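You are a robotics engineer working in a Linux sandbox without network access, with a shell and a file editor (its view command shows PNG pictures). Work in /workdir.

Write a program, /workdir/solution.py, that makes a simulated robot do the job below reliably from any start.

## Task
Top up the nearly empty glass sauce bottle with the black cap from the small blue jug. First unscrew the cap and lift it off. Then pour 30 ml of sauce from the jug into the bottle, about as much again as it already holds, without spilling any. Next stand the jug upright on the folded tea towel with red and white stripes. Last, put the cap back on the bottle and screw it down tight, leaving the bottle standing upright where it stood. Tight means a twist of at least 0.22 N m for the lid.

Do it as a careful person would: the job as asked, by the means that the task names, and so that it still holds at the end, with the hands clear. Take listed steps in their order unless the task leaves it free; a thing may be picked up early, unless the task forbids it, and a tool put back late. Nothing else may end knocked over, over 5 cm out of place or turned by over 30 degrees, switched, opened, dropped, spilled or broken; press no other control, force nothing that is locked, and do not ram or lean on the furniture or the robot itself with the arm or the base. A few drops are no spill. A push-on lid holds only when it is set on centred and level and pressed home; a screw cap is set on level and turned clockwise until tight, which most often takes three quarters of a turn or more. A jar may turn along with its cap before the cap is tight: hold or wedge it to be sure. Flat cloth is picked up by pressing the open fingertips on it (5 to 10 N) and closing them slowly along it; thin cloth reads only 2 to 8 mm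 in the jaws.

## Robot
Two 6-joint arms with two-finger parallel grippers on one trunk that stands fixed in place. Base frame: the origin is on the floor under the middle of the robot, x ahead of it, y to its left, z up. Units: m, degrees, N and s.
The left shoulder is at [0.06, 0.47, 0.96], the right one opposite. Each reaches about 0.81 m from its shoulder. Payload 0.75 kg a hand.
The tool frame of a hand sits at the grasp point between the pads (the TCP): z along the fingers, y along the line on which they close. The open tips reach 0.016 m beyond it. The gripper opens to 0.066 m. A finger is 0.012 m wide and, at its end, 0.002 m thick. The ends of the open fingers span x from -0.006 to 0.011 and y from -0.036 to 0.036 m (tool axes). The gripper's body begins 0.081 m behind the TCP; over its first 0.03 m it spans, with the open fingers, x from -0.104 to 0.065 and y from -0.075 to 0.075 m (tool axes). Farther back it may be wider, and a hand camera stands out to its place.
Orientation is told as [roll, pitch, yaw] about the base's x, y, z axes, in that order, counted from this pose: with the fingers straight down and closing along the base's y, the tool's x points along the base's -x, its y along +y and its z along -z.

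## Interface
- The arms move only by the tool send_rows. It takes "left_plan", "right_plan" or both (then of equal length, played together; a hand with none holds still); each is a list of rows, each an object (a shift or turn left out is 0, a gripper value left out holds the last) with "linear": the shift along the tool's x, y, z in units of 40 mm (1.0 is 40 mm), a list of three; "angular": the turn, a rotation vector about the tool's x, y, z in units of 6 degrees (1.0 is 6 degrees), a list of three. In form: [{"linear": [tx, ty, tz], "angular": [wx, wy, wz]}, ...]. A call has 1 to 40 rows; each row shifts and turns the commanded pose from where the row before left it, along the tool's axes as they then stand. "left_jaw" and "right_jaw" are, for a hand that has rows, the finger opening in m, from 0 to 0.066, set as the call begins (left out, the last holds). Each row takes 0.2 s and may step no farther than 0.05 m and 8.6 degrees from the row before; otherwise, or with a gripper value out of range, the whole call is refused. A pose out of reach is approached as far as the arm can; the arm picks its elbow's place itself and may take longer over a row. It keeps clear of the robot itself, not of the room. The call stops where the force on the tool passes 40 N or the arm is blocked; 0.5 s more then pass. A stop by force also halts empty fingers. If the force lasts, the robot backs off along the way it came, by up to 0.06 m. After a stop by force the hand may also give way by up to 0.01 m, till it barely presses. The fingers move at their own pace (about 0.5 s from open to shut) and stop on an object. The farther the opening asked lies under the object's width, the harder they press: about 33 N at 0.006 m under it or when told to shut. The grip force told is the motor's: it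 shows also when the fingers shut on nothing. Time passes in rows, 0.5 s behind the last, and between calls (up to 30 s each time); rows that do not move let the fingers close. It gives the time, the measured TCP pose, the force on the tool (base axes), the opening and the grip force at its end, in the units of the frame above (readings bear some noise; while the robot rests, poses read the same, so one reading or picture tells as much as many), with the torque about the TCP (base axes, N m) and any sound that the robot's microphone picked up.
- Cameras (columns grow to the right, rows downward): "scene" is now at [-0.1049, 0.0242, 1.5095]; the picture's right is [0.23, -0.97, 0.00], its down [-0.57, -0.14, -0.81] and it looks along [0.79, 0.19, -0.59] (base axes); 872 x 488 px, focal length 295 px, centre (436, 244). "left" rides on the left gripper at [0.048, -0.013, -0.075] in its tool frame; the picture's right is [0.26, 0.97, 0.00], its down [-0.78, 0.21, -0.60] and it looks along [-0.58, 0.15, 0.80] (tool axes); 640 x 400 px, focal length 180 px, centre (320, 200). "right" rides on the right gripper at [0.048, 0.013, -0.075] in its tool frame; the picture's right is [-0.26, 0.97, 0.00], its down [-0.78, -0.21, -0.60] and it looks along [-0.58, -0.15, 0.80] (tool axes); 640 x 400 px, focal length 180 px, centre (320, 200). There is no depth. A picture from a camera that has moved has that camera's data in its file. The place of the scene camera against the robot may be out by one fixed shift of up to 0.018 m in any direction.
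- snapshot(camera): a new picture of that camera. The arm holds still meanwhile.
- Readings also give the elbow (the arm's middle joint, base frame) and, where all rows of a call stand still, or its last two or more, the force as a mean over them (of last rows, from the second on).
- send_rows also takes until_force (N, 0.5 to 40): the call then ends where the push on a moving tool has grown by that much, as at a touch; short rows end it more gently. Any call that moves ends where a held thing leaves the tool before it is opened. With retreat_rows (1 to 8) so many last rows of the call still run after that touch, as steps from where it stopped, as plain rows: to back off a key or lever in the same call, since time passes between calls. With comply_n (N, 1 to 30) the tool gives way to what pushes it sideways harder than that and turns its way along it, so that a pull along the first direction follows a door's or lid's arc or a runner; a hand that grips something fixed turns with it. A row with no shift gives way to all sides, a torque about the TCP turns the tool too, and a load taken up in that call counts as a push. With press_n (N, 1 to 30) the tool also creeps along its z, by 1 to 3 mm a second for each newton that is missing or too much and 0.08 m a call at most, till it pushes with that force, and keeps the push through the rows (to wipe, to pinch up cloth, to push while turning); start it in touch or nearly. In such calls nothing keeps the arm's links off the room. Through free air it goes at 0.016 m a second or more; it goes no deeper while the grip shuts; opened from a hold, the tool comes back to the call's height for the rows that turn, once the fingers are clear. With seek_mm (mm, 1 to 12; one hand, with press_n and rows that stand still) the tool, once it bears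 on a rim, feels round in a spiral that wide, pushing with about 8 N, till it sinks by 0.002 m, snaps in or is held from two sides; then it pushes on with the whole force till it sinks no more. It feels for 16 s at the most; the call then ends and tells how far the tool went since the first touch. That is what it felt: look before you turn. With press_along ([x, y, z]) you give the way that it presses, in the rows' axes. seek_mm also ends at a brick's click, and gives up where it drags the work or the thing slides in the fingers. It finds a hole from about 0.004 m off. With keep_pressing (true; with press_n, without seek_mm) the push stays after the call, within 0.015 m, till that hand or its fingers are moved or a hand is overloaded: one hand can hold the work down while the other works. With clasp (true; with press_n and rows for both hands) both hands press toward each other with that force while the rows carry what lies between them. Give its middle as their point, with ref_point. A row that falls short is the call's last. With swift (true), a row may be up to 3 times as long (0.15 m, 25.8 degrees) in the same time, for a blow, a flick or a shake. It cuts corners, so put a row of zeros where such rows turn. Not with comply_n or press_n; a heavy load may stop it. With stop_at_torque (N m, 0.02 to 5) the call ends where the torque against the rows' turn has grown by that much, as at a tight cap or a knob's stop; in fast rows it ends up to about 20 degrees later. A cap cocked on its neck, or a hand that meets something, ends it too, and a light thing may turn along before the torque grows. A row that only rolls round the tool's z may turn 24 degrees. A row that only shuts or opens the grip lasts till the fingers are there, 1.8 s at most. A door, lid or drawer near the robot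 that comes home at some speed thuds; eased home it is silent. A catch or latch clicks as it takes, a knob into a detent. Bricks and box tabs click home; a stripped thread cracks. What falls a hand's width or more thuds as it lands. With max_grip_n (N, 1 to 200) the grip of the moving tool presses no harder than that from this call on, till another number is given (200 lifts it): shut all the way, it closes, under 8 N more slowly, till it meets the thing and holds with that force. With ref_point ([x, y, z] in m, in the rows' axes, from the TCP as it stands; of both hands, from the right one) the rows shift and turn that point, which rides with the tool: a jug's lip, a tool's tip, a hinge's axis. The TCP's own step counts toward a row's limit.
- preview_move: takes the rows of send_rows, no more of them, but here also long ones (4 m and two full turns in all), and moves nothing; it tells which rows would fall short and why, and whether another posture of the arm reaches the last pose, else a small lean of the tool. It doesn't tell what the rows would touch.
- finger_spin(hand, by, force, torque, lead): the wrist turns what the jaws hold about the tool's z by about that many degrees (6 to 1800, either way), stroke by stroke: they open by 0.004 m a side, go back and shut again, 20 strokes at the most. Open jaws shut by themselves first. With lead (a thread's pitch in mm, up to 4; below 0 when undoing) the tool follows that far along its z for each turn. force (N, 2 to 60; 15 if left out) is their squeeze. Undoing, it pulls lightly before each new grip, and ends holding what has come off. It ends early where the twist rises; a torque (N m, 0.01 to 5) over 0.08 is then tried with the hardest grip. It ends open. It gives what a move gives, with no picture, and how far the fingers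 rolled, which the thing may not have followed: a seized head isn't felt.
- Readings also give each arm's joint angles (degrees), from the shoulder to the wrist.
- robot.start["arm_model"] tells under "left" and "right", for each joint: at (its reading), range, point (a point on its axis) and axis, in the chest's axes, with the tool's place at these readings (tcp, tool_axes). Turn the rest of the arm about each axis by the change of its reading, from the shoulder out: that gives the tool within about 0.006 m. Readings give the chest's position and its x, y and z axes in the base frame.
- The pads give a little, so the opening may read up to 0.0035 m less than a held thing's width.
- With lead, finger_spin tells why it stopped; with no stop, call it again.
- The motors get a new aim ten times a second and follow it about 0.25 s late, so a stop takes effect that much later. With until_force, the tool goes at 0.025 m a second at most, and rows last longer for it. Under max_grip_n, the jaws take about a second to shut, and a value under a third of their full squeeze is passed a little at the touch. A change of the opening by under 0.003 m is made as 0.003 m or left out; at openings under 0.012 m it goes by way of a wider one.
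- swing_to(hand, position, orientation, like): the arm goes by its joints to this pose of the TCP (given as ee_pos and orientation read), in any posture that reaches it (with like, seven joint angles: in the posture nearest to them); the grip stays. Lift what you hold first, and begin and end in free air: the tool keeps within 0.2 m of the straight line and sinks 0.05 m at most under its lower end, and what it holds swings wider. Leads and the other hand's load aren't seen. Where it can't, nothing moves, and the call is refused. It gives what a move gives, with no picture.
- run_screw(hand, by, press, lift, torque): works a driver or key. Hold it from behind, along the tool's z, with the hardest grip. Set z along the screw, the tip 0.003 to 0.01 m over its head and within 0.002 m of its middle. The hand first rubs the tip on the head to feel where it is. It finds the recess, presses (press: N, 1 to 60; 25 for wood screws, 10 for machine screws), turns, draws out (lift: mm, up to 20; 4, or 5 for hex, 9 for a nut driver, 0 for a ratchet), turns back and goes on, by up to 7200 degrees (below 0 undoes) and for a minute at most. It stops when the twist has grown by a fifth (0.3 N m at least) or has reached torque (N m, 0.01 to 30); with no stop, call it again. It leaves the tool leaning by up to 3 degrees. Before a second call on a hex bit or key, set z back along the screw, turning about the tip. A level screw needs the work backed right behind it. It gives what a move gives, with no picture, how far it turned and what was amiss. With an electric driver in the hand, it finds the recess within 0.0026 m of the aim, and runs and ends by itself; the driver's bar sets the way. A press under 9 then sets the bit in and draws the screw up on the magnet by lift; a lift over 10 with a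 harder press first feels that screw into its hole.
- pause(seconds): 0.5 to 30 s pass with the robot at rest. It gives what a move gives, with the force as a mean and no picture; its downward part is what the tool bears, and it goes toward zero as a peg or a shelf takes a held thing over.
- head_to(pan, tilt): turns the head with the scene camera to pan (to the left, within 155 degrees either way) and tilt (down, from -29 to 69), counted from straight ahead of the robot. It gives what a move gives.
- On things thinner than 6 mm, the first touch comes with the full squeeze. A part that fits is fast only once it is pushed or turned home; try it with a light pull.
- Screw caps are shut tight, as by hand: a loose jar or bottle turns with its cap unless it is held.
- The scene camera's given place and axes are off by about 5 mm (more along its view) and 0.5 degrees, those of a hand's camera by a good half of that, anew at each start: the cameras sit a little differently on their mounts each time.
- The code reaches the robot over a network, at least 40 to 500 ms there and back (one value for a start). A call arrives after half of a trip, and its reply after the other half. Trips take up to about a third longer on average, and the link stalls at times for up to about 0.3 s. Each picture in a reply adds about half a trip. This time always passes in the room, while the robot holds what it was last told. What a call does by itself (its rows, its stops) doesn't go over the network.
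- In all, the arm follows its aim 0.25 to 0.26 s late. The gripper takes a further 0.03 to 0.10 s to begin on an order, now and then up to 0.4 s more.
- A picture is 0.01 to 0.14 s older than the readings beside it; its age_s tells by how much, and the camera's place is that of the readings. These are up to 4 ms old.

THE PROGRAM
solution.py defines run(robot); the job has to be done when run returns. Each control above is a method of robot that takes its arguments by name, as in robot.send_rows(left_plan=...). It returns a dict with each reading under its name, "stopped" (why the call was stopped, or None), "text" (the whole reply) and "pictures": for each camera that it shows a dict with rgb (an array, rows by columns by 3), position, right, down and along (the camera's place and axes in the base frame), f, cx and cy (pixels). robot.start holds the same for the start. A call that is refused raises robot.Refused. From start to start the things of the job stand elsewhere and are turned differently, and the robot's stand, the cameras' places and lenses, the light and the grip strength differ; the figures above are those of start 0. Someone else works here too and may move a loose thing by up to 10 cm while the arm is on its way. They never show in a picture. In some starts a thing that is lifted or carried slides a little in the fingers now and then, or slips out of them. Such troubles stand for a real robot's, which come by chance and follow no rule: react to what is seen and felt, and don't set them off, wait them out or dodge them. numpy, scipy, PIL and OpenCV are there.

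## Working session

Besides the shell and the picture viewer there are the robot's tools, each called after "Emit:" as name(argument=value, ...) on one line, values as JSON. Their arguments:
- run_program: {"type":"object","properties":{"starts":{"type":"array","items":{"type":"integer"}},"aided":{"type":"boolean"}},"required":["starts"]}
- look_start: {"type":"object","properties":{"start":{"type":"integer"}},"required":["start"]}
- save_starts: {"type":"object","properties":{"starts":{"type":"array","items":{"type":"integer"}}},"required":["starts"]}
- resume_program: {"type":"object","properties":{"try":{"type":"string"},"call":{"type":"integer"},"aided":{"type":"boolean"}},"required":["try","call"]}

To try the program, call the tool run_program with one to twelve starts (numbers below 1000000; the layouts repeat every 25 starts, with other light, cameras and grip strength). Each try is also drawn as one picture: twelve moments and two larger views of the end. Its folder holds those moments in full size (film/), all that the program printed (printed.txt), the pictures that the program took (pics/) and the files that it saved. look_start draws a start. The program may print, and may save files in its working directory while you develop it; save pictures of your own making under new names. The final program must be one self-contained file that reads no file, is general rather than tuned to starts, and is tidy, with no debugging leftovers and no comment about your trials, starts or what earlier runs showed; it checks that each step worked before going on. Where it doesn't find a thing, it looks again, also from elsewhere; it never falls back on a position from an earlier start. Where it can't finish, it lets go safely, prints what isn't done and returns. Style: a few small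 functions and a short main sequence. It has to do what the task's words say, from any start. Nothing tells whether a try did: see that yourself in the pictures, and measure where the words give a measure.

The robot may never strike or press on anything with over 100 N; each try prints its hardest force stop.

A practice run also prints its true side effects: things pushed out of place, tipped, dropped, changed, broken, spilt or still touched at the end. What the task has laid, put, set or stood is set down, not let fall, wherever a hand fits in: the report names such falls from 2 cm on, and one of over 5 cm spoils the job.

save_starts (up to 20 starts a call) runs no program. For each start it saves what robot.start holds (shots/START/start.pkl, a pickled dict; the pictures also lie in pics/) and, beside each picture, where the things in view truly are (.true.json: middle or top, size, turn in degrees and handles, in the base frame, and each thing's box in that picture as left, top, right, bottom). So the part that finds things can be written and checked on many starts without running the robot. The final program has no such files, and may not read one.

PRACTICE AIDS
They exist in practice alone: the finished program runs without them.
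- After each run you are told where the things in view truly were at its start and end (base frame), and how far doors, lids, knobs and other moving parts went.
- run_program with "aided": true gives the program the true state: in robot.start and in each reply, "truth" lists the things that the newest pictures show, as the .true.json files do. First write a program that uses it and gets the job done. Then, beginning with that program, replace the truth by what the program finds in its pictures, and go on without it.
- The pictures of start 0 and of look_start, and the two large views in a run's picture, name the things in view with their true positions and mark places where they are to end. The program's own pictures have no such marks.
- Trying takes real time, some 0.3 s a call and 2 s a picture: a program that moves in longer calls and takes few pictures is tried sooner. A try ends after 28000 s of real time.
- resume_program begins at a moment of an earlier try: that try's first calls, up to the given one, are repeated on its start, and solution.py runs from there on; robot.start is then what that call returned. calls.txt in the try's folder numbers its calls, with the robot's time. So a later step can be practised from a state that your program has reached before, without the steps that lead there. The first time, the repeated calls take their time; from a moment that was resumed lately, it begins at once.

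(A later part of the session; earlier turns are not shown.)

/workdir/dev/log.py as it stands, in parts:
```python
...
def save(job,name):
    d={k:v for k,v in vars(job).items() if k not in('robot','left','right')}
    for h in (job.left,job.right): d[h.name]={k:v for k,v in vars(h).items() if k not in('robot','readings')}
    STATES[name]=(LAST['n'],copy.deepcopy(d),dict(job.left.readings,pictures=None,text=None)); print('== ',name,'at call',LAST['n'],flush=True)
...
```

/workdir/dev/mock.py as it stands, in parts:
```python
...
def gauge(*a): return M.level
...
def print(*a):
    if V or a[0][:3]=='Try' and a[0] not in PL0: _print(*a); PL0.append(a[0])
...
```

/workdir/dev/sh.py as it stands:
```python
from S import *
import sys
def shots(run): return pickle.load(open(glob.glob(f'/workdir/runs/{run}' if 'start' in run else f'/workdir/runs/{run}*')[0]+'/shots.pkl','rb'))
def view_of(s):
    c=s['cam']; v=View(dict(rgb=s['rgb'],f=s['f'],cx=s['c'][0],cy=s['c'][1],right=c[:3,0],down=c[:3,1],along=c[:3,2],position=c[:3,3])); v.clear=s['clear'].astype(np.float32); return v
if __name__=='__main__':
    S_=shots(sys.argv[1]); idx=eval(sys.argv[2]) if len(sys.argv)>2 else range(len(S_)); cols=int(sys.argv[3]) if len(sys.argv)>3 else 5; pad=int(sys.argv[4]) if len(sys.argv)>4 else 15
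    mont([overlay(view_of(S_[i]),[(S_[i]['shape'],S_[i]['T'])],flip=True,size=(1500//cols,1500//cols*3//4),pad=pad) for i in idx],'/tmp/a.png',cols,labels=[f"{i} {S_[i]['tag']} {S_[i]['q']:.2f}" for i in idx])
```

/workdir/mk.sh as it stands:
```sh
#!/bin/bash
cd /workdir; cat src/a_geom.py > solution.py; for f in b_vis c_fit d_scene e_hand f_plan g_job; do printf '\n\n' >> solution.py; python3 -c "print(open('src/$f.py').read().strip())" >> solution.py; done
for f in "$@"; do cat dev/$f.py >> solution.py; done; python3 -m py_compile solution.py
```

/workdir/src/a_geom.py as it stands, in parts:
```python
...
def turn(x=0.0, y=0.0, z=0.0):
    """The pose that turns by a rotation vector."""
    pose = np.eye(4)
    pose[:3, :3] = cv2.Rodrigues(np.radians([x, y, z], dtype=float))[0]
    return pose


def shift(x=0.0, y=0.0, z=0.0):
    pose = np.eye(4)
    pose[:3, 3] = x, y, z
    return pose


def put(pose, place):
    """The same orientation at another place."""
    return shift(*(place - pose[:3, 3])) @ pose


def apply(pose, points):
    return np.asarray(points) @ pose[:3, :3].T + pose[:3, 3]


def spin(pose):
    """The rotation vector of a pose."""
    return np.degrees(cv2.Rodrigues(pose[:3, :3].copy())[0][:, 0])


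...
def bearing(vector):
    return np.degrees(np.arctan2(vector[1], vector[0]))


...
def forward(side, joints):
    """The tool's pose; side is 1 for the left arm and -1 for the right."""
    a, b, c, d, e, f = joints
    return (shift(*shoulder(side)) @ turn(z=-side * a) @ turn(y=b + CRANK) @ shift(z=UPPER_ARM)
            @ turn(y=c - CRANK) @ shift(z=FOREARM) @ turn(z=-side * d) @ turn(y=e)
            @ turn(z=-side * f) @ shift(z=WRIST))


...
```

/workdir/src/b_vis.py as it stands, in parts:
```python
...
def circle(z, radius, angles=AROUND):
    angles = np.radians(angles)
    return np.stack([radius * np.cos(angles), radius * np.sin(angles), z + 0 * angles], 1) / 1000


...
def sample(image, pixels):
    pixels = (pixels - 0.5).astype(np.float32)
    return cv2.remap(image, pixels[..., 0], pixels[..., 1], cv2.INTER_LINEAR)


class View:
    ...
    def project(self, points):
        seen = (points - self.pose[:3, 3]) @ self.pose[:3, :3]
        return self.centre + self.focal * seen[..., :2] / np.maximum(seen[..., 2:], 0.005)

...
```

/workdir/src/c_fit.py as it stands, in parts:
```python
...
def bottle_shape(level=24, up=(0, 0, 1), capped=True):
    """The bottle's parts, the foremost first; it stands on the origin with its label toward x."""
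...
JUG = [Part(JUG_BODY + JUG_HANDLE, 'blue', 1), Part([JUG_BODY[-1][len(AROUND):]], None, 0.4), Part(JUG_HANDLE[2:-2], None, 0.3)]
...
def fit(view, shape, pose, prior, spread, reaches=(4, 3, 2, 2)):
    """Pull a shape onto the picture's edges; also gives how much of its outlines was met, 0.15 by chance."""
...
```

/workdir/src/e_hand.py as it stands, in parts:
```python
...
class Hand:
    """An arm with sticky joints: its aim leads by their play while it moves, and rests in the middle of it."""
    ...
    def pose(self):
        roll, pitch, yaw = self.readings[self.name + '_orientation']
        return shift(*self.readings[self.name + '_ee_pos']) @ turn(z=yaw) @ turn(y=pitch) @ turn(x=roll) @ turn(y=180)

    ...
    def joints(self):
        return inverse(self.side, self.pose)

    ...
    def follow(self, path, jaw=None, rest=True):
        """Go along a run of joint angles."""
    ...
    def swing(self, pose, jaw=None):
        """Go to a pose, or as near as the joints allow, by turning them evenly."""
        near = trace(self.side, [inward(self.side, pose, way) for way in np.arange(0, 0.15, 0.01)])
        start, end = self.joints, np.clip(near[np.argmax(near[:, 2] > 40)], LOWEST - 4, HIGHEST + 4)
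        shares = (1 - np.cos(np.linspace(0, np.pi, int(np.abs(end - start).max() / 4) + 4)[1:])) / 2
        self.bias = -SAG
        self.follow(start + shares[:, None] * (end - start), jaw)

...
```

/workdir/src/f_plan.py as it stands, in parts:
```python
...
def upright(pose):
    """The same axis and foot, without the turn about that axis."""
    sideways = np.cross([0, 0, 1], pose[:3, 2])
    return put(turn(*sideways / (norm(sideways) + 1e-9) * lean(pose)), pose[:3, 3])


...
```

View /tmp/a.png

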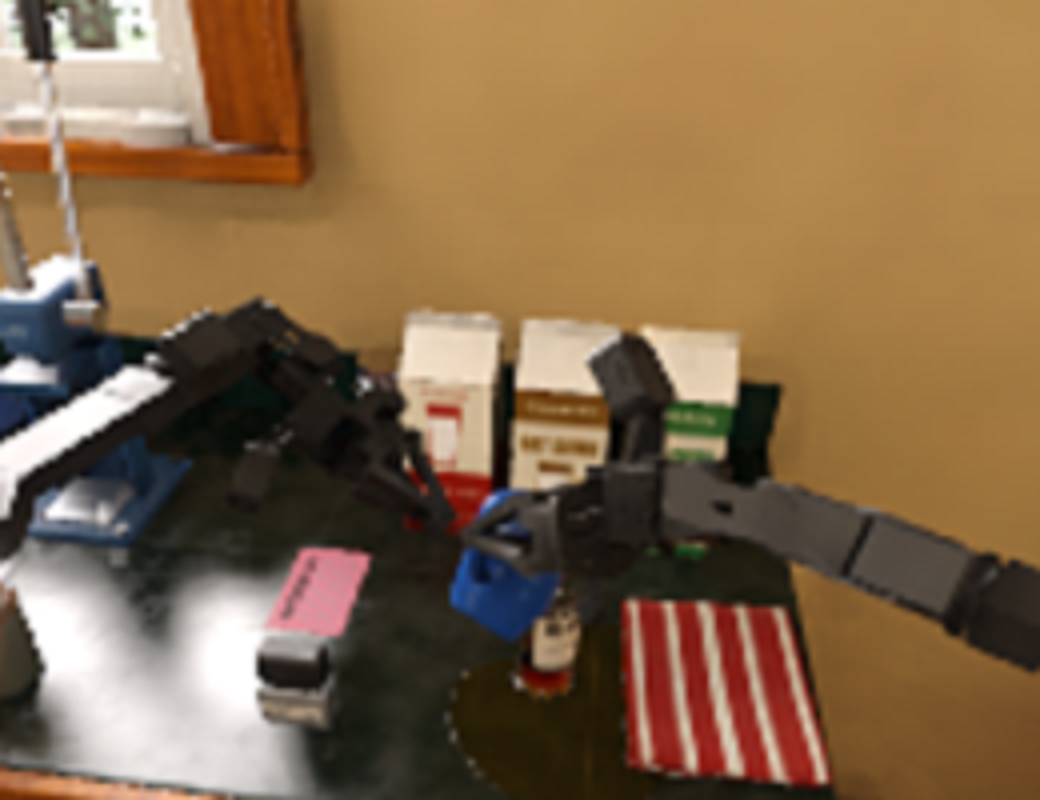

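```bash
cd /workdir; export OMP_NUM_THREADS=1; cat > dev/x4.py <<'E'
from sh import *
S_=shots('029_start7'); B=S_[28]['T']; g=lambda s,n:[t for t in s['truth'] if t['name']==n][0]
C=np.array([-.0181,0,.0504]); SRC=[.030,0,.1]; f=lambda v:(apply(turn(z=34),v)*1000).round(1)
for i in range(30,45):
    s=S_[i]; v=view_of(s); J=s['T']; j=g(s,'cream jug'); T=shift(*j['centre'])@turn(z=j['yaw']+180)@turn(y=j['tilt'])@shift(*-C)
    for k in range(3): J,q=fit(v,JUG,J,J,[.05]*3+[30]*3)
    b=B
    for k in range(3): b,qb=fit(v,bottle_shape(22 if i<39 else 30,capped=False),b,b,[.05]*3+[30]*3)
    print(i,'q%.2f'%q,'centre',f(apply(J,C)-j['centre']),'src',f(apply(J,SRC)-apply(T,SRC)),'rot',f(spin(J@inv(T))/1000),'| q%.2f'%qb,'mouth',f(apply(b,[0,0,.168])-[.452,.024,1.083]),'foot',f(b[:3,3]-[.452,.024,.915]))
E
python3 dev/x4.py; python3 dev/sh.py 029_start7 "[31,36,40,44]" 2 25
```

```text
30 q0.37 centre [ 4.4  3.9 15.8] src [ 3.5  8.8 17.9] rot [-0.  -2.   4.5] | q0.39 mouth [ 3.2 -0.2 12.8] foot [ 8.9 -1.  12.9]
31 q0.41 centre [ 4.2  3.1 13.7] src [ 2.8 13.7 16.6] rot [ 5.6 -2.4 11.6] | q0.37 mouth [ 3.1  0.1 12.4] foot [ 9.2 -1.1 12.5]
32 q0.41 centre [ 3.5  0.1 13. ] src [ 2.4 10.4 15.1] rot [ 5.3 -1.7 10.5] | q0.36 mouth [ 3.3 -1.7 11.7] foot [ 9.3 -2.1 11.8]
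33 q0.43 centre [ 4.1 -1.  13.3] src [ 2.5 14.2 15.1] rot [ 7.3 -1.  14.8] | q0.37 mouth [ 3.1 -0.1 12.2] foot [ 9.1 -1.5 12.3]
34 q0.42 centre [ 4.   1.4 13.9] src [ 2.9 14.4 15.9] rot [ 7.4 -1.2 12.2] | q0.36 mouth [ 3.3 -2.7 11.5] foot [ 9.1 -2.3 11.6]
35 q0.42 centre [ 2.6  3.8 13.5] src [ 2.4  8.1 14.7] rot [-0.5 -1.   3.5] | q0.37 mouth [ 3.   0.4 12.4] foot [ 8.9 -1.  12.5]
36 q0.50 centre [ 3.2  2.1 13.7] src [ 2.4 13.3 15. ] rot [ 6.9 -0.7  9.8] | q0.37 mouth [ 3.  -0.  12.4] foot [ 8.9 -1.1 12.5]
37 q0.50 centre [ 3.2  3.1 14.1] src [ 2.8 12.  15.1] rot [ 5.7 -0.6  7.3] | q0.37 mouth [ 3.6  3.9 13.1] foot [ 8.7 -0.4 13.2]
38 q0.46 centre [ 3.2  7.1 13.6] src [ 3.3  9.  15. ] rot [-0.6 -1.2  1.7] | q0.35 mouth [ 3.9  1.7 12.6] foot [ 8.7 -1.1 12.7]
39 q0.46 centre [ 3.1  6.7 13.6] src [ 3.2  9.  14.2] rot [ 0.5 -0.5  1.8] | q0.37 mouth [ 3.9  2.3 12.7] foot [ 8.7 -0.9 12.8]
40 q0.49 centre [ 2.7  7.3 13. ] src [ 2.8  9.4 13.9] rot [-0.  -0.8  1.8] | q0.34 mouth [ 3.9  3.6 12.9] foot [ 8.7 -0.8 13. ]
41 q0.51 centre [ 2.7  7.1 13.3] src [ 2.8 10.  14.1] rot [-0.3 -0.6  2.6] | q0.33 mouth [ 2.9  1.6 12.7] foot [ 9.  -1.1 12.8]
42 q0.49 centre [ 3.1  7.3 13.3] src [ 3.3 10.9 14.5] rot [-0.5 -1.1  3.2] | q0.34 mouth [ 3.8  3.9 13.1] foot [ 8.4 -0.8 13.2]
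43 q0.52 centre [ 2.7  7.6 13.5] src [ 3.2  9.7 15.1] rot [-0.3 -1.5  2. ] | q0.34 mouth [ 2.9  2.6 12.8] foot [ 9.  -0.9 13. ]
44 q0.48 centre [ 3.   7.4 12.8] src [ 3.3 10.2 13.9] rot [-0.6 -1.   2.7] | q0.32 mouth [ 2.9  1.2 12.2] foot [ 9.2 -3.3 12.4]
```

View /tmp/a.png

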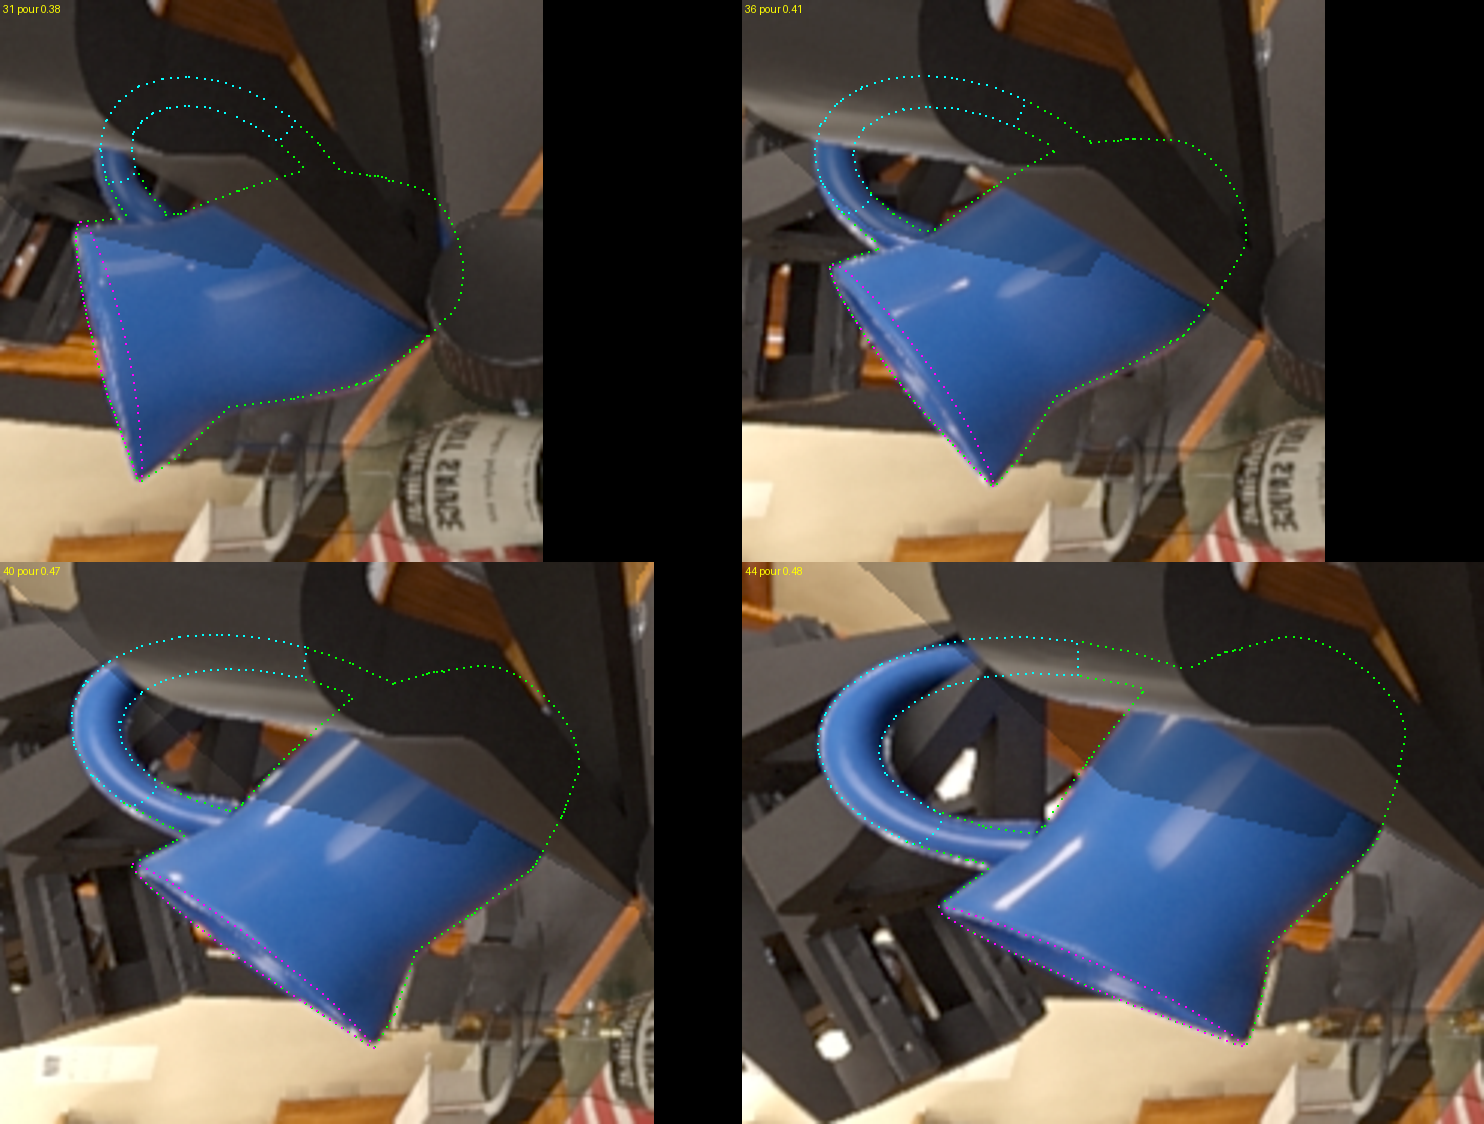

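```bash
cd /workdir; export OMP_NUM_THREADS=1; cat > dev/x5.py <<'E'
from sh import *
def strip(v,B,near):
    eye=apply(inv(B),v.pose[:3,3]); L=np.arange(70,0,-.2); arc=bearing(eye)+(0 if near else 180)+np.linspace(-70,70,110)*(1 if near else -1)
    px=v.project(apply(B,[circle(l,22,arc) for l in L])); im=(255*(sample(v.rgb,px)/255)**.55).astype(np.uint8)
    for z in range(10,70,10): im[int((70-z)*5),:8]=(0,255,0); im[int((70-z)*5),-8:]=(0,255,0)
    if not near: im[int((70-gauge(v,B))*5),:20]=(0,255,255)
    return im
if __name__=='__main__':
    S_=shots('029_start7'); B=S_[28]['T']; I=range(35,45)
    top=[np.hstack([strip(view_of(S_[i]),B,n) for i in I]) for n in (1,0)]
    row=[]
    for i in I:
        v=view_of(S_[i]); J=S_[i]['T']; lip=apply(J,[.0385,0,.1]); F=put(upright(B)@turn(z=-30),lip)
        P=np.stack(np.mgrid[.01:-.06:-.0002,-.011:.011:.0002,0:1][[1,2,0]],-1)[:,:,0]
        im=(255*(sample(v.rgb,v.project(apply(F,P)))/255)**.7).astype(np.uint8); im[::6,55]=(0,255,0); im[::12,30]=(255,0,255); row.append(im[:350,:110])
    Image.fromarray(np.vstack(top+[np.hstack(row)])).resize((1540,1470),Image.BICUBIC).save('/tmp/a.png')
E
python3 dev/x5.py
```

```text
(no output)
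```

View /tmp/a.png

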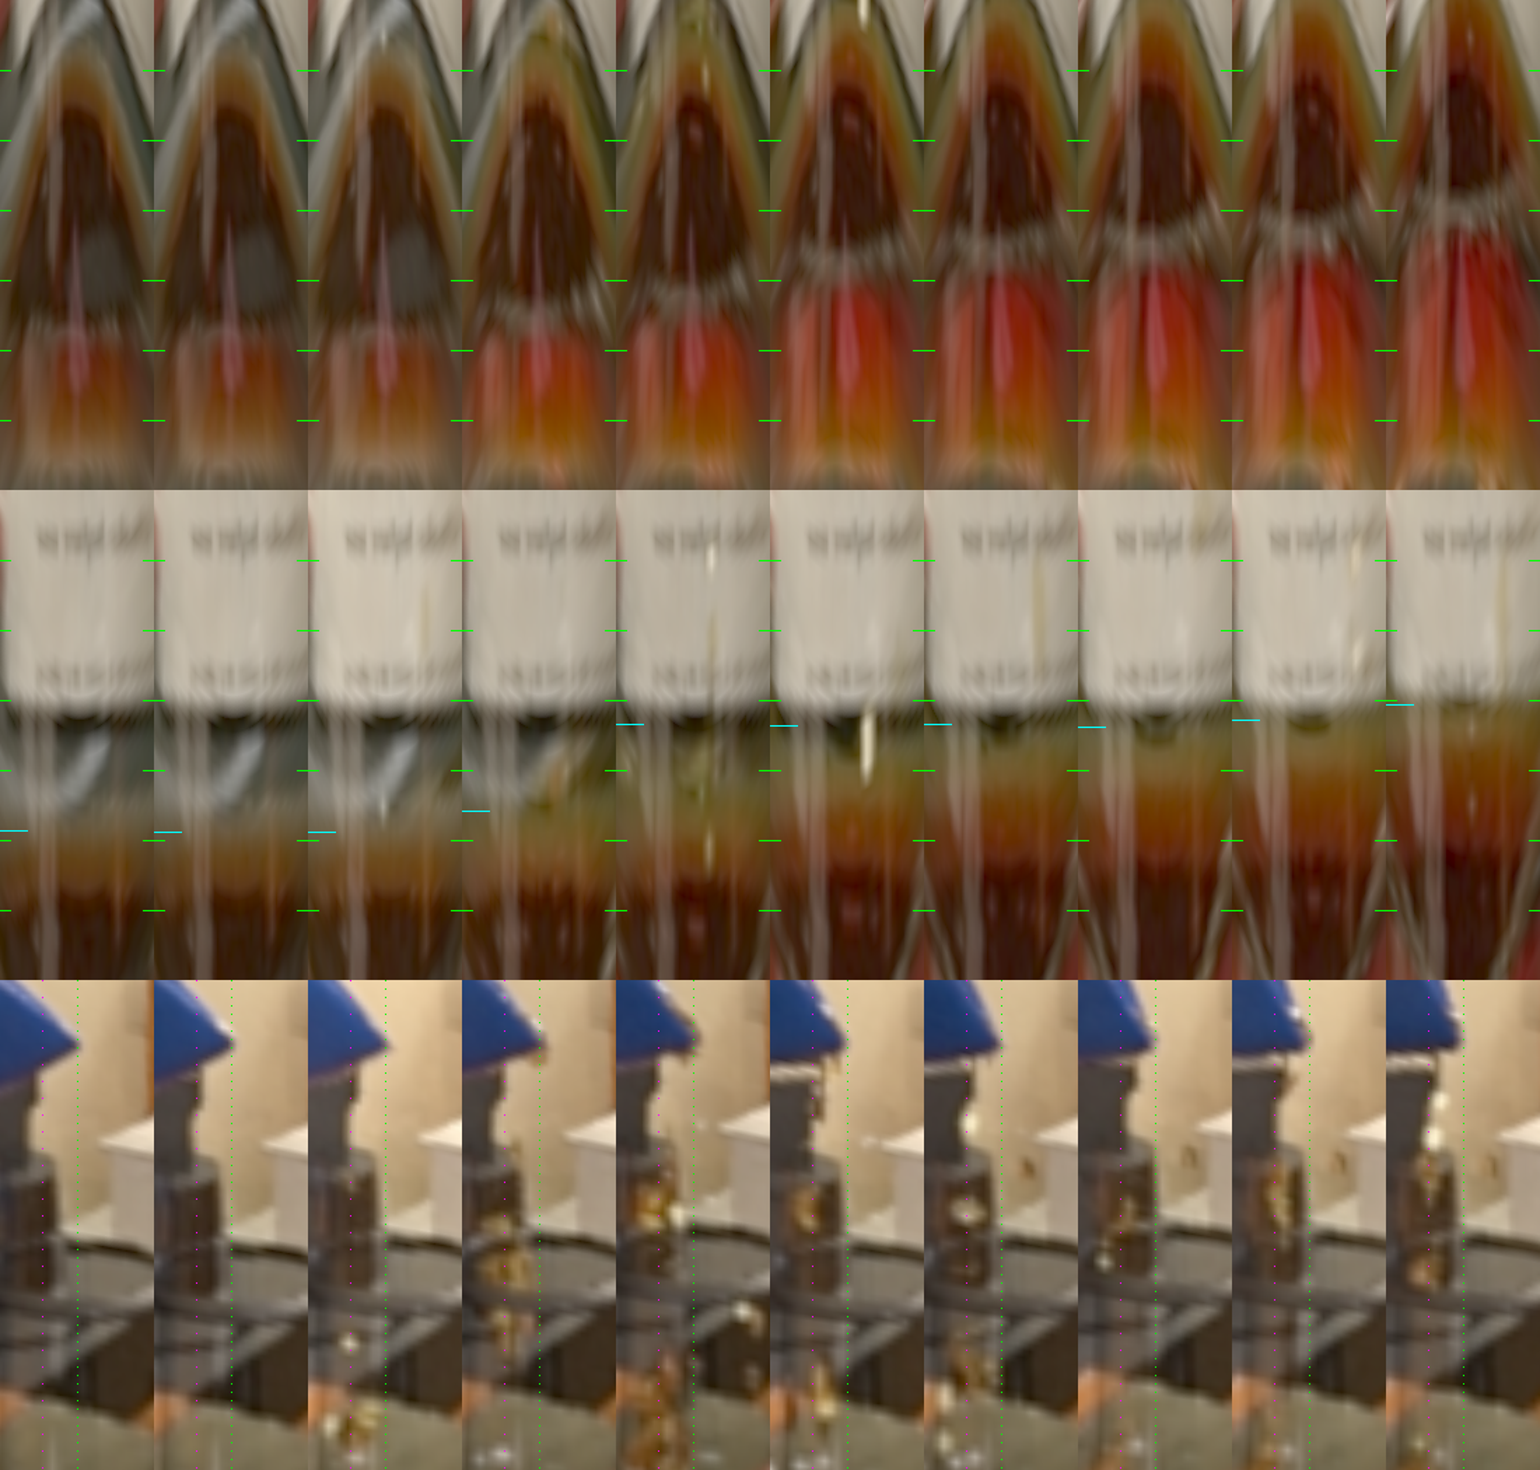

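```bash
cd /workdir; export OMP_NUM_THREADS=1; cat > dev/x6.py <<'E'
from x5 import *
L=[('029_start2',38),('029_start2',60),('029_start6',43),('029_start6',54),('029_start11',29),('029_start7',28),('029_start7',49),('029_start7',1),('029_start0',1),('029_start1',1),('029_start4',1),('029_start11',1),('029_start13',1),('029_start2',1)]
rows=[[],[]]
for r,i in L:
    s=shots(r)[i]; v=view_of(s); e=apply(inv(s['T']),v.pose[:3,3]); print(r,i,e.round(3),round(bearing(e)),gauge(v,s['T']))
    for n in (1,0): rows[1-n].append(strip(v,s['T'],n))
Image.fromarray(np.vstack([np.hstack(r) for r in rows])).save('/tmp/a.png')
E
python3 dev/x6.py; ls runs | tr '\n' ' '
```

```text
029_start2 38 [-0.153 -0.094  0.191] -148 22.79999999999996
029_start2 60 [-0.153 -0.094  0.189] -149 22.199999999999964
029_start6 43 [ 0.043 -0.177  0.206] -76 25.199999999999953
029_start6 54 [ 0.039 -0.176  0.212] -78 22.399999999999963
029_start11 29 [-0.003  0.18   0.202] 91 21.799999999999965
029_start7 28 [-0.172 -0.052  0.208] -163 21.799999999999965
029_start7 49 [0.19  0.079 0.214] 23 12.0
029_start7 1 [-0.159 -0.165  0.214] -134 21.999999999999964
029_start0 1 [-0.172  0.169  0.208] 136 20.19999999999997
029_start1 1 [0.189 0.145 0.216] 37 12.0
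029_start4 1 [ 0.163 -0.153  0.219] -43 12.0
029_start11 1 [0.152 0.161 0.204] 47 12.0
029_start13 1 [-0.199 -0.064  0.212] -162 20.999999999999968
029_start2 1 [-0.047 -0.24   0.208] -101 22.79999999999996
003_start3 004_start7 005_start19 005_start28 005_start3 006_start28 006_start3 007_start28 007_start3 008_start0 008_start6 009_start32 009_start7 010_start0 010_start3 010_start7 011_start0 012_start0 012_start7 013_start0 013_start7 014_start12 014_start15 015_start12 016_start12 017_start12 018_start12 019_start12 020_start0 021_start0 022_start0 023_start0 023_start12 024_start0 025_start16 025_start3 025_start6 026_start16 026_start3 026_start6 027_start0 027_start1 027_start16 027_start2 027_start4 027_start5 027_start8 027_start9 028_start11 028_start21 028_start22 028_start28 028_start3 029_start0 029_start1 029_start11 029_start13 029_start2 029_start4 029_start6 029_start7 
```

View /tmp/a.png

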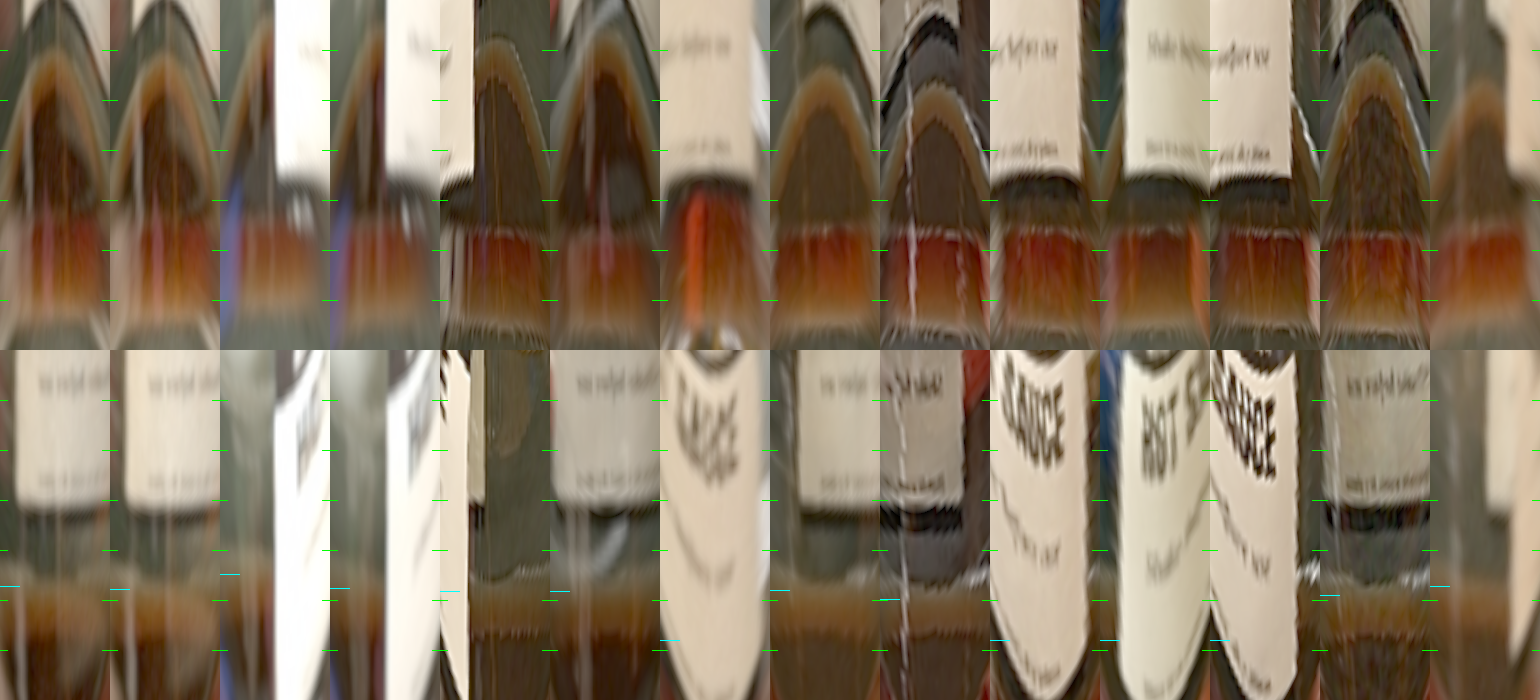

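```bash
cd /workdir; cat > dev/e8.py <<'E'

def _run(robot):
    readings=dict(robot.start); h=Hand(robot,'right',readings)
    def torques():
        q=h.joints; T=forward(-1,q); w=np.r_[readings['right_ft_force'],readings['right_moment']]; out=[]
        for k in range(6):
            d=np.zeros(6); d[k]=.01; U=forward(-1,q+d); out.append(np.r_[(U-T)[:3,3],np.radians(spin(U@inv(T)))]@w/np.radians(.01))
        return np.round(out,2)
    q=np.array([55,25,75,0,20,0.]); h.swing(forward(-1,q))
    for name,d in (('rest',(0,0)),('sh up',(-3,0)),('el bend',(0,4)),('sh down',(3,0)),('el out',(0,-4)),('retract',(-3,5)),('extend',(3,-5)),('go',(10,-22)),('sh up',(-3,0)),('el bend',(0,4)),('extend',(3,-5)),('retract',(-3,5))):
        q0=h.joints; q=q0+[0,*d,0,0,0]
        try: h.follow(np.linspace(q0,q,3 if name!='go' else 8)[1:],rest=name in('go','rest'))
        except Trouble as e: print('STOP')
        print(name,h.joints[1:3].round(1),round(norm(readings['right_ft_force'])),torques()[:3],end=' | ')
E
./mk.sh log e8
```

```text
(no output)
```

Emit:
run_program(starts=[0,1,13,7], aided=true)

```text
start 0: the program ran to its end; ended at 26 s after 13 calls; force stops 0; side effects: none; picture: runs/030_start0/film.png
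truly, at the start (base frame, m): hot sauce bottle middle [0.542, 0.097, 0.999], turned 124.0 degrees; cream jug middle [0.482, 0.187, 0.965], turned 180.0 degrees; folded tea towel middle [0.366, -0.09, 0.923], turned 151.0 degrees; lid middle [0.542, 0.097, 1.078], turned 124.0 degrees; empty seltzer can middle [0.368, 0.485, 0.976], turned -90.0 degrees; empty seltzer can middle [0.368, 0.4, 0.976], turned -90.0 degrees; empty seltzer can middle [0.368, 0.57, 0.976], turned -90.0 degrees; date stamp middle [0.378, 0.247, 0.954], turned -90.0 degrees; can crusher ram middle [0.628, 0.45, 1.134], slid to -0.0 (shut 0.0, open 0.126); label card middle [0.538, 0.277, 0.916], turned 0.0 degrees; can crusher lever middle [0.675, 0.406, 1.301], turned to -0.0 degrees (shut 0.0, open 115.0)
truly, at the end (base frame, m): hot sauce bottle middle [0.542, 0.097, 0.999], turned 124.0 degrees; cream jug middle [0.482, 0.187, 0.965], turned 180.0 degrees; folded tea towel middle [0.366, -0.09, 0.923], turned 151.0 degrees; lid middle [0.542, 0.097, 1.078], turned 124.0 degrees; empty seltzer can middle [0.368, 0.485, 0.976], turned -90.0 degrees; empty seltzer can middle [0.368, 0.4, 0.976], turned -90.0 degrees; empty seltzer can middle [0.368, 0.57, 0.976], turned -90.0 degrees; date stamp middle [0.378, 0.247, 0.954], turned -90.0 degrees; empty carton middle [0.7, 0.05, 1.032], turned -90.0 degrees; label card middle [0.538, 0.277, 0.916], turned 0.0 degrees; empty carton middle [0.7, -0.065, 1.032], turned -90.0 degrees; can crusher ram middle [0.628, 0.45, 1.134], slid to -0.0 (shut 0.0, open 0.126); lid middle [0.81, 0.15, 1.034], turned 180.0 degrees; returns cupboard drawer middle [0.489, 0.17, 0.751], slid to 0.0 (shut 0.0, open 0.42); spare jar middle [0.81, 0.15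, 0.976], turned -180.0 degrees; empty carton middle [0.7, -0.18, 1.032], turned -90.0 degrees
truly, parts that move: can crusher ram slides from 0 (shut) to 126 (open) mm: -0 at the start, -0 to -0 on the way, -0 at the end; can crusher lever turns from 0 (shut) to 115 (open) degrees: -0 at the start, -0 to -0 on the way, -0 at the end; returns cupboard drawer slides from 0 (shut) to 420 (open) mm: 0 at the start, 0 to 0 on the way, 0 at the end
rest [25.1 74.1] 17 [-0.37  2.72  5.17] | sh up [22.9 73.8] 9 [-0.21  5.68  4.12] | el bend [22.8 77.4] 9 [-0.47 -1.66 -3.32] | sh down [25.7 77.4] 13 [-0.71 -0.49  2.66] | el out [25.9 73. ] 14 [0.21 3.12 4.84] | retract [23.4 77.9] 23 [ 0.29  1.22 -4.28] | extend [26.3 72.7] 23 [-0.92  0.42  4.98] | go [36.4 50.5] 13 [ 0.28 -1.13 -2.68] | sh up [34.5 50.3] 9 [-0.85  5.24  3.73] | el bend [34.3 53.8] 11 [ 0.03 -2.25 -3.07] | extend [37.4 48.5] 29 [-2.02 -0.27  4.08] | retract [35.6 52.6] 30 [ 1.52  1.66 -3.77] | calls 13 clock 25.9 real 46 {'send_rows': 45.4} cpu 1 02:12:39

start 1: the program ran to its end; ended at 24 s after 13 calls; force stops 0; side effects: none; picture: runs/030_start1/film.png
truly, at the start (base frame, m): hot sauce bottle middle [0.551, 0.11, 0.999], turned -127.0 degrees; cream jug middle [0.482, 0.248, 0.965], turned 180.0 degrees; folded tea towel middle [0.448, -0.057, 0.923], turned 110.0 degrees; lid middle [0.551, 0.11, 1.078], turned -127.0 degrees; empty seltzer can middle [0.368, 0.55, 0.976], turned -90.0 degrees; empty seltzer can middle [0.368, 0.635, 0.976], turned -90.0 degrees; date stamp middle [0.378, 0.308, 0.954], turned -90.0 degrees; empty seltzer can middle [0.368, 0.72, 0.976], turned -90.0 degrees; can crusher ram middle [0.628, 0.6, 1.134], slid to -0.0 (shut 0.0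, open 0.126); label card middle [0.538, 0.338, 0.916], turned 0.0 degrees; can crusher lever middle [0.675, 0.556, 1.301], turned to -0.0 degrees (shut 0.0, open 115.0)
truly, at the end (base frame, m): hot sauce bottle middle [0.551, 0.11, 0.999], turned -127.0 degrees; cream jug middle [0.482, 0.248, 0.965], turned 180.0 degrees; folded tea towel middle [0.448, -0.057, 0.923], turned 110.0 degrees; lid middle [0.551, 0.11, 1.078], turned -127.0 degrees; empty seltzer can middle [0.368, 0.55, 0.976], turned -90.0 degrees; empty seltzer can middle [0.368, 0.635, 0.976], turned -90.0 degrees; empty carton middle [0.7, 0.085, 1.032], turned -90.0 degrees; date stamp middle [0.378, 0.308, 0.954], turned -90.0 degrees; empty carton middle [0.7, 0.2, 1.032], turned -90.0 degrees; empty carton middle [0.7, -0.03, 1.032], turned -90.0 degrees; label card middle [0.538, 0.338, 0.916], turned 0.0 degrees; empty seltzer can middle [0.368, 0.72, 0.976], turned -90.0 degrees; can crusher ram middle [0.628, 0.6, 1.134], slid to -0.0 (shut 0.0, open 0.126); lid middle [0.81, 0.3, 1.034], turned 180.0 degrees; can crusher lever middle [0.675, 0.556, 1.301], turned to -0.0 degrees (shut 0.0, open 115.0); returns cupboard drawer middle [0.489, 0.32, 0.751], slid to 0.0 (shut 0.0, open 0.42)
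truly, parts that move: can crusher ram slides from 0 (shut) to 126 (open) mm: -0 at the start, -0 to -0 on the way, -0 at the end; can crusher lever turns from 0 (shut) to 115 (open) degrees: -0 at the start, -0 to -0 on the way, -0 at the end; returns cupboard drawer slides from 0 (shut) to 420 (open) mm: 0 at the start, 0 to 0 on the way, 0 at the end
rest [24.8 74.8] 4 [-1.38  0.54  1.08] | sh up [22.4 74.7] 9 [-0.7   4.89  2.22] | el bend [22.4 78.6] 10 [ 0.61 -1.08 -3.04] | sh down [25.3 78.6] 16 [-0.64  0.06  3.64] | el out [25.4 74.4] 13 [-1.1   2.31  4.09] | retract [23.  79.4] 23 [-0.32  1.19 -4.35] | extend [25.9 74.3] 20 [-1.39  0.57  4.7 ] | go [35.6 52.6] 19 [-1.19  1.24  3.63] | sh up [33.5 52.4] 24 [-0.69  3.08 -1.55] | el bend [33.2 56.2] 12 [-0.45 -2.5  -3.37] | extend [36.2 51.1] 28 [-1.21 -0.21  4.05] | retract [33.9 56.1] 31 [-0.11  1.71 -3.97] | calls 13 clock 23.9 real 41 {'send_rows': 40.4} cpu 1 02:12:37

start 13: the program ran to its end; ended at 22 s after 13 calls; force stops 0; side effects: none; picture: runs/030_start13/film.png
truly, at the start (base frame, m): hot sauce bottle middle [0.565, 0.098, 0.999], turned 76.0 degrees; cream jug middle [0.46, 0.242, 0.965], turned 176.0 degrees; folded tea towel middle [0.503, -0.097, 0.923], turned -44.0 degrees; lid middle [0.565, 0.098, 1.078], turned 76.0 degrees; empty seltzer can middle [0.418, 0.5, 0.976], turned -90.0 degrees; empty seltzer can middle [0.418, 0.585, 0.976], turned -90.0 degrees; date stamp middle [0.428, 0.377, 0.954], turned -90.0 degrees; empty seltzer can middle [0.418, 0.67, 0.976], turned -90.0 degrees; label card middle [0.588, 0.407, 0.916], turned 0.0 degrees; can crusher ram middle [0.678, 0.55, 1.134], slid to -0.0 (shut 0.0, open 0.126); can crusher lever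 middle [0.725, 0.506, 1.301], turned to -0.0 degrees (shut 0.0, open 115.0)
truly, at the end (base frame, m): hot sauce bottle middle [0.565, 0.098, 0.999], turned 76.0 degrees; cream jug middle [0.46, 0.242, 0.965], turned 176.0 degrees; folded tea towel middle [0.503, -0.097, 0.923], turned -44.0 degrees; lid middle [0.565, 0.098, 1.078], turned 76.0 degrees; empty seltzer can middle [0.418, 0.5, 0.976], turned -90.0 degrees; empty seltzer can middle [0.418, 0.585, 0.976], turned -90.0 degrees; date stamp middle [0.428, 0.377, 0.954], turned -90.0 degrees; empty carton middle [0.75, 0.15, 1.032], turned -90.0 degrees; empty carton middle [0.75, 0.035, 1.032], turned -90.0 degrees; empty seltzer can middle [0.418, 0.67, 0.976], turned -90.0 degrees; empty carton middle [0.75, -0.08, 1.032], turned -90.0 degrees; label card middle [0.588, 0.407, 0.916], turned 0.0 degrees; can crusher ram middle [0.678, 0.55, 1.134], slid to -0.0 (shut 0.0, open 0.126); returns cupboard drawer middle [0.539, 0.27, 0.751], slid to 0.0 (shut 0.0, open 0.42); lid middle [0.86, 0.25, 1.034], turned 180.0 degrees; spare jar middle [0.86, 0.25, 0.976], turned -180.0 degrees
truly, parts that move: can crusher ram slides from 0 (shut) to 126 (open) mm: -0 at the start, -0 to -0 on the way, -0 at the end; can crusher lever turns from 0 (shut) to 115 (open) degrees: -0 at the start, -0 to -0 on the way, -0 at the end; returns cupboard drawer slides from 0 (shut) to 420 (open) mm: 0 at the start, 0 to 0 on the way, 0 at the end
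rest [25.1 74.3] 10 [-0.06  1.45  3.11] | sh up [22.6 74.3] 9 [-0.13  4.45  1.79] | el bend [22.6 77.8] 12 [ 0.02 -1.55 -3.79] | sh down [25.4 77.9] 16 [-0.4   0.41  3.85] | el out [25.4 74.1] 7 [-0.03  2.28  3.17] | retract [22.8 79.1] 23 [-0.59  0.91 -4.52] | extend [25.5 74.2] 21 [-0.46  0.33  4.84] | go [35.5 51.8] 19 [-1.77  1.52  3.77] | sh up [34.  50.6] 9 [-0.14  5.61  3.97] | el bend [34. 54.] 13 [ 0.29 -3.32 -3.91] | extend [37.2 48.6] 29 [-1.73  0.47  4.55] | retract [35.4 52.7] 30 [ 0.35  1.59 -3.86] | calls 13 clock 22.0 real 37 {'send_rows': 36.8} cpu 1 02:12:40

start 7: the program ran to its end; ended at 23 s after 13 calls; force stops 0; side effects: none; picture: runs/030_start7/film.png
truly, at the start (base frame, m): hot sauce bottle middle [0.509, 0.033, 0.999], turned 35.0 degrees; cream jug middle [0.511, 0.155, 0.965], turned -178.0 degrees; folded tea towel middle [0.465, -0.129, 0.923], turned -87.0 degrees; lid middle [0.509, 0.033, 1.078], turned 35.0 degrees; empty seltzer can middle [0.368, 0.5, 0.976], turned -90.0 degrees; empty seltzer can middle [0.368, 0.585, 0.976], turned -90.0 degrees; empty seltzer can middle [0.368, 0.67, 0.976], turned -90.0 degrees; date stamp middle [0.378, 0.232, 0.954], turned -90.0 degrees; can crusher ram middle [0.628, 0.55, 1.134], slid to -0.0 (shut 0.0, open 0.126); label card middle [0.538, 0.262, 0.916], turned 0.0 degrees; can crusher lever middle [0.675, 0.506, 1.301], turned to -0.0 degrees (shut 0.0, open 115.0)
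truly, at the end (base frame, m): hot sauce bottle middle [0.509, 0.033, 0.999], turned 35.0 degrees; cream jug middle [0.511, 0.155, 0.965], turned -178.0 degrees; folded tea towel middle [0.465, -0.129, 0.923], turned -87.0 degrees; lid middle [0.509, 0.033, 1.078], turned 35.0 degrees; empty seltzer can middle [0.368, 0.5, 0.976], turned -90.0 degrees; date stamp middle [0.378, 0.232, 0.954], turned -90.0 degrees; empty seltzer can middle [0.368, 0.585, 0.976], turned -90.0 degrees; empty carton middle [0.7, 0.15, 1.032], turned -90.0 degrees; empty carton middle [0.7, 0.035, 1.032], turned -90.0 degrees; label card middle [0.538, 0.262, 0.916], turned 0.0 degrees; empty seltzer can middle [0.368, 0.67, 0.976], turned -90.0 degrees; empty carton middle [0.7, -0.08, 1.032], turned -90.0 degrees; can crusher ram middle [0.628, 0.55, 1.134], slid to -0.0 (shut 0.0, open 0.126); lid middle [0.81, 0.25, 1.034], turned 180.0 degrees; spare jar middle [0.81, 0.25, 0.976], turned -180.0 degrees; returns cupboard drawer middle [0.489, 0.27, 0.751], slid to 0.0 (shut 0.0, open 0.42)
truly, parts that move: can crusher ram slides from 0 (shut) to 126 (open) mm: -0 at the start, -0 to -0 on the way, -0 at the end; can crusher lever turns from 0 (shut) to 115 (open) degrees: -0 at the start, -0 to -0 on the way, -0 at the end; returns cupboard drawer slides from 0 (shut) to 420 (open) mm: 0 at the start, 0 to 0 on the way, 0 at the end
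rest [25.1 74.5] 13 [-0.31  1.1   3.49] | sh up [22.8 74.4] 9 [-0.48  5.31  4.05] | el bend [22.8 78.1] 11 [ 0.06 -1.57 -3.36] | sh down [25.6 78.1] 8 [-0.67 -1.9   0.48] | el out [25.7 73.9] 6 [0.02 1.52 2.4 ] | retract [23.4 78.5] 21 [ 0.53  1.82 -3.59] | extend [26.4 73.1] 21 [-1.    1.21  5.21] | go [36.5 50.7] 6 [0.38 0.59 1.35] | sh up [34.6 50.2] 8 [-0.35  5.1   3.59] | el bend [34.6 53.4] 11 [-0.49 -2.64 -3.35] | extend [37.8 47.7] 29 [-1.65  0.13  4.21] | retract [35.8 52.2] 32 [ 0.85  0.91 -4.41] | calls 13 clock 22.7 real 43 {'send_rows': 43.2} cpu 1 02:12:40
```

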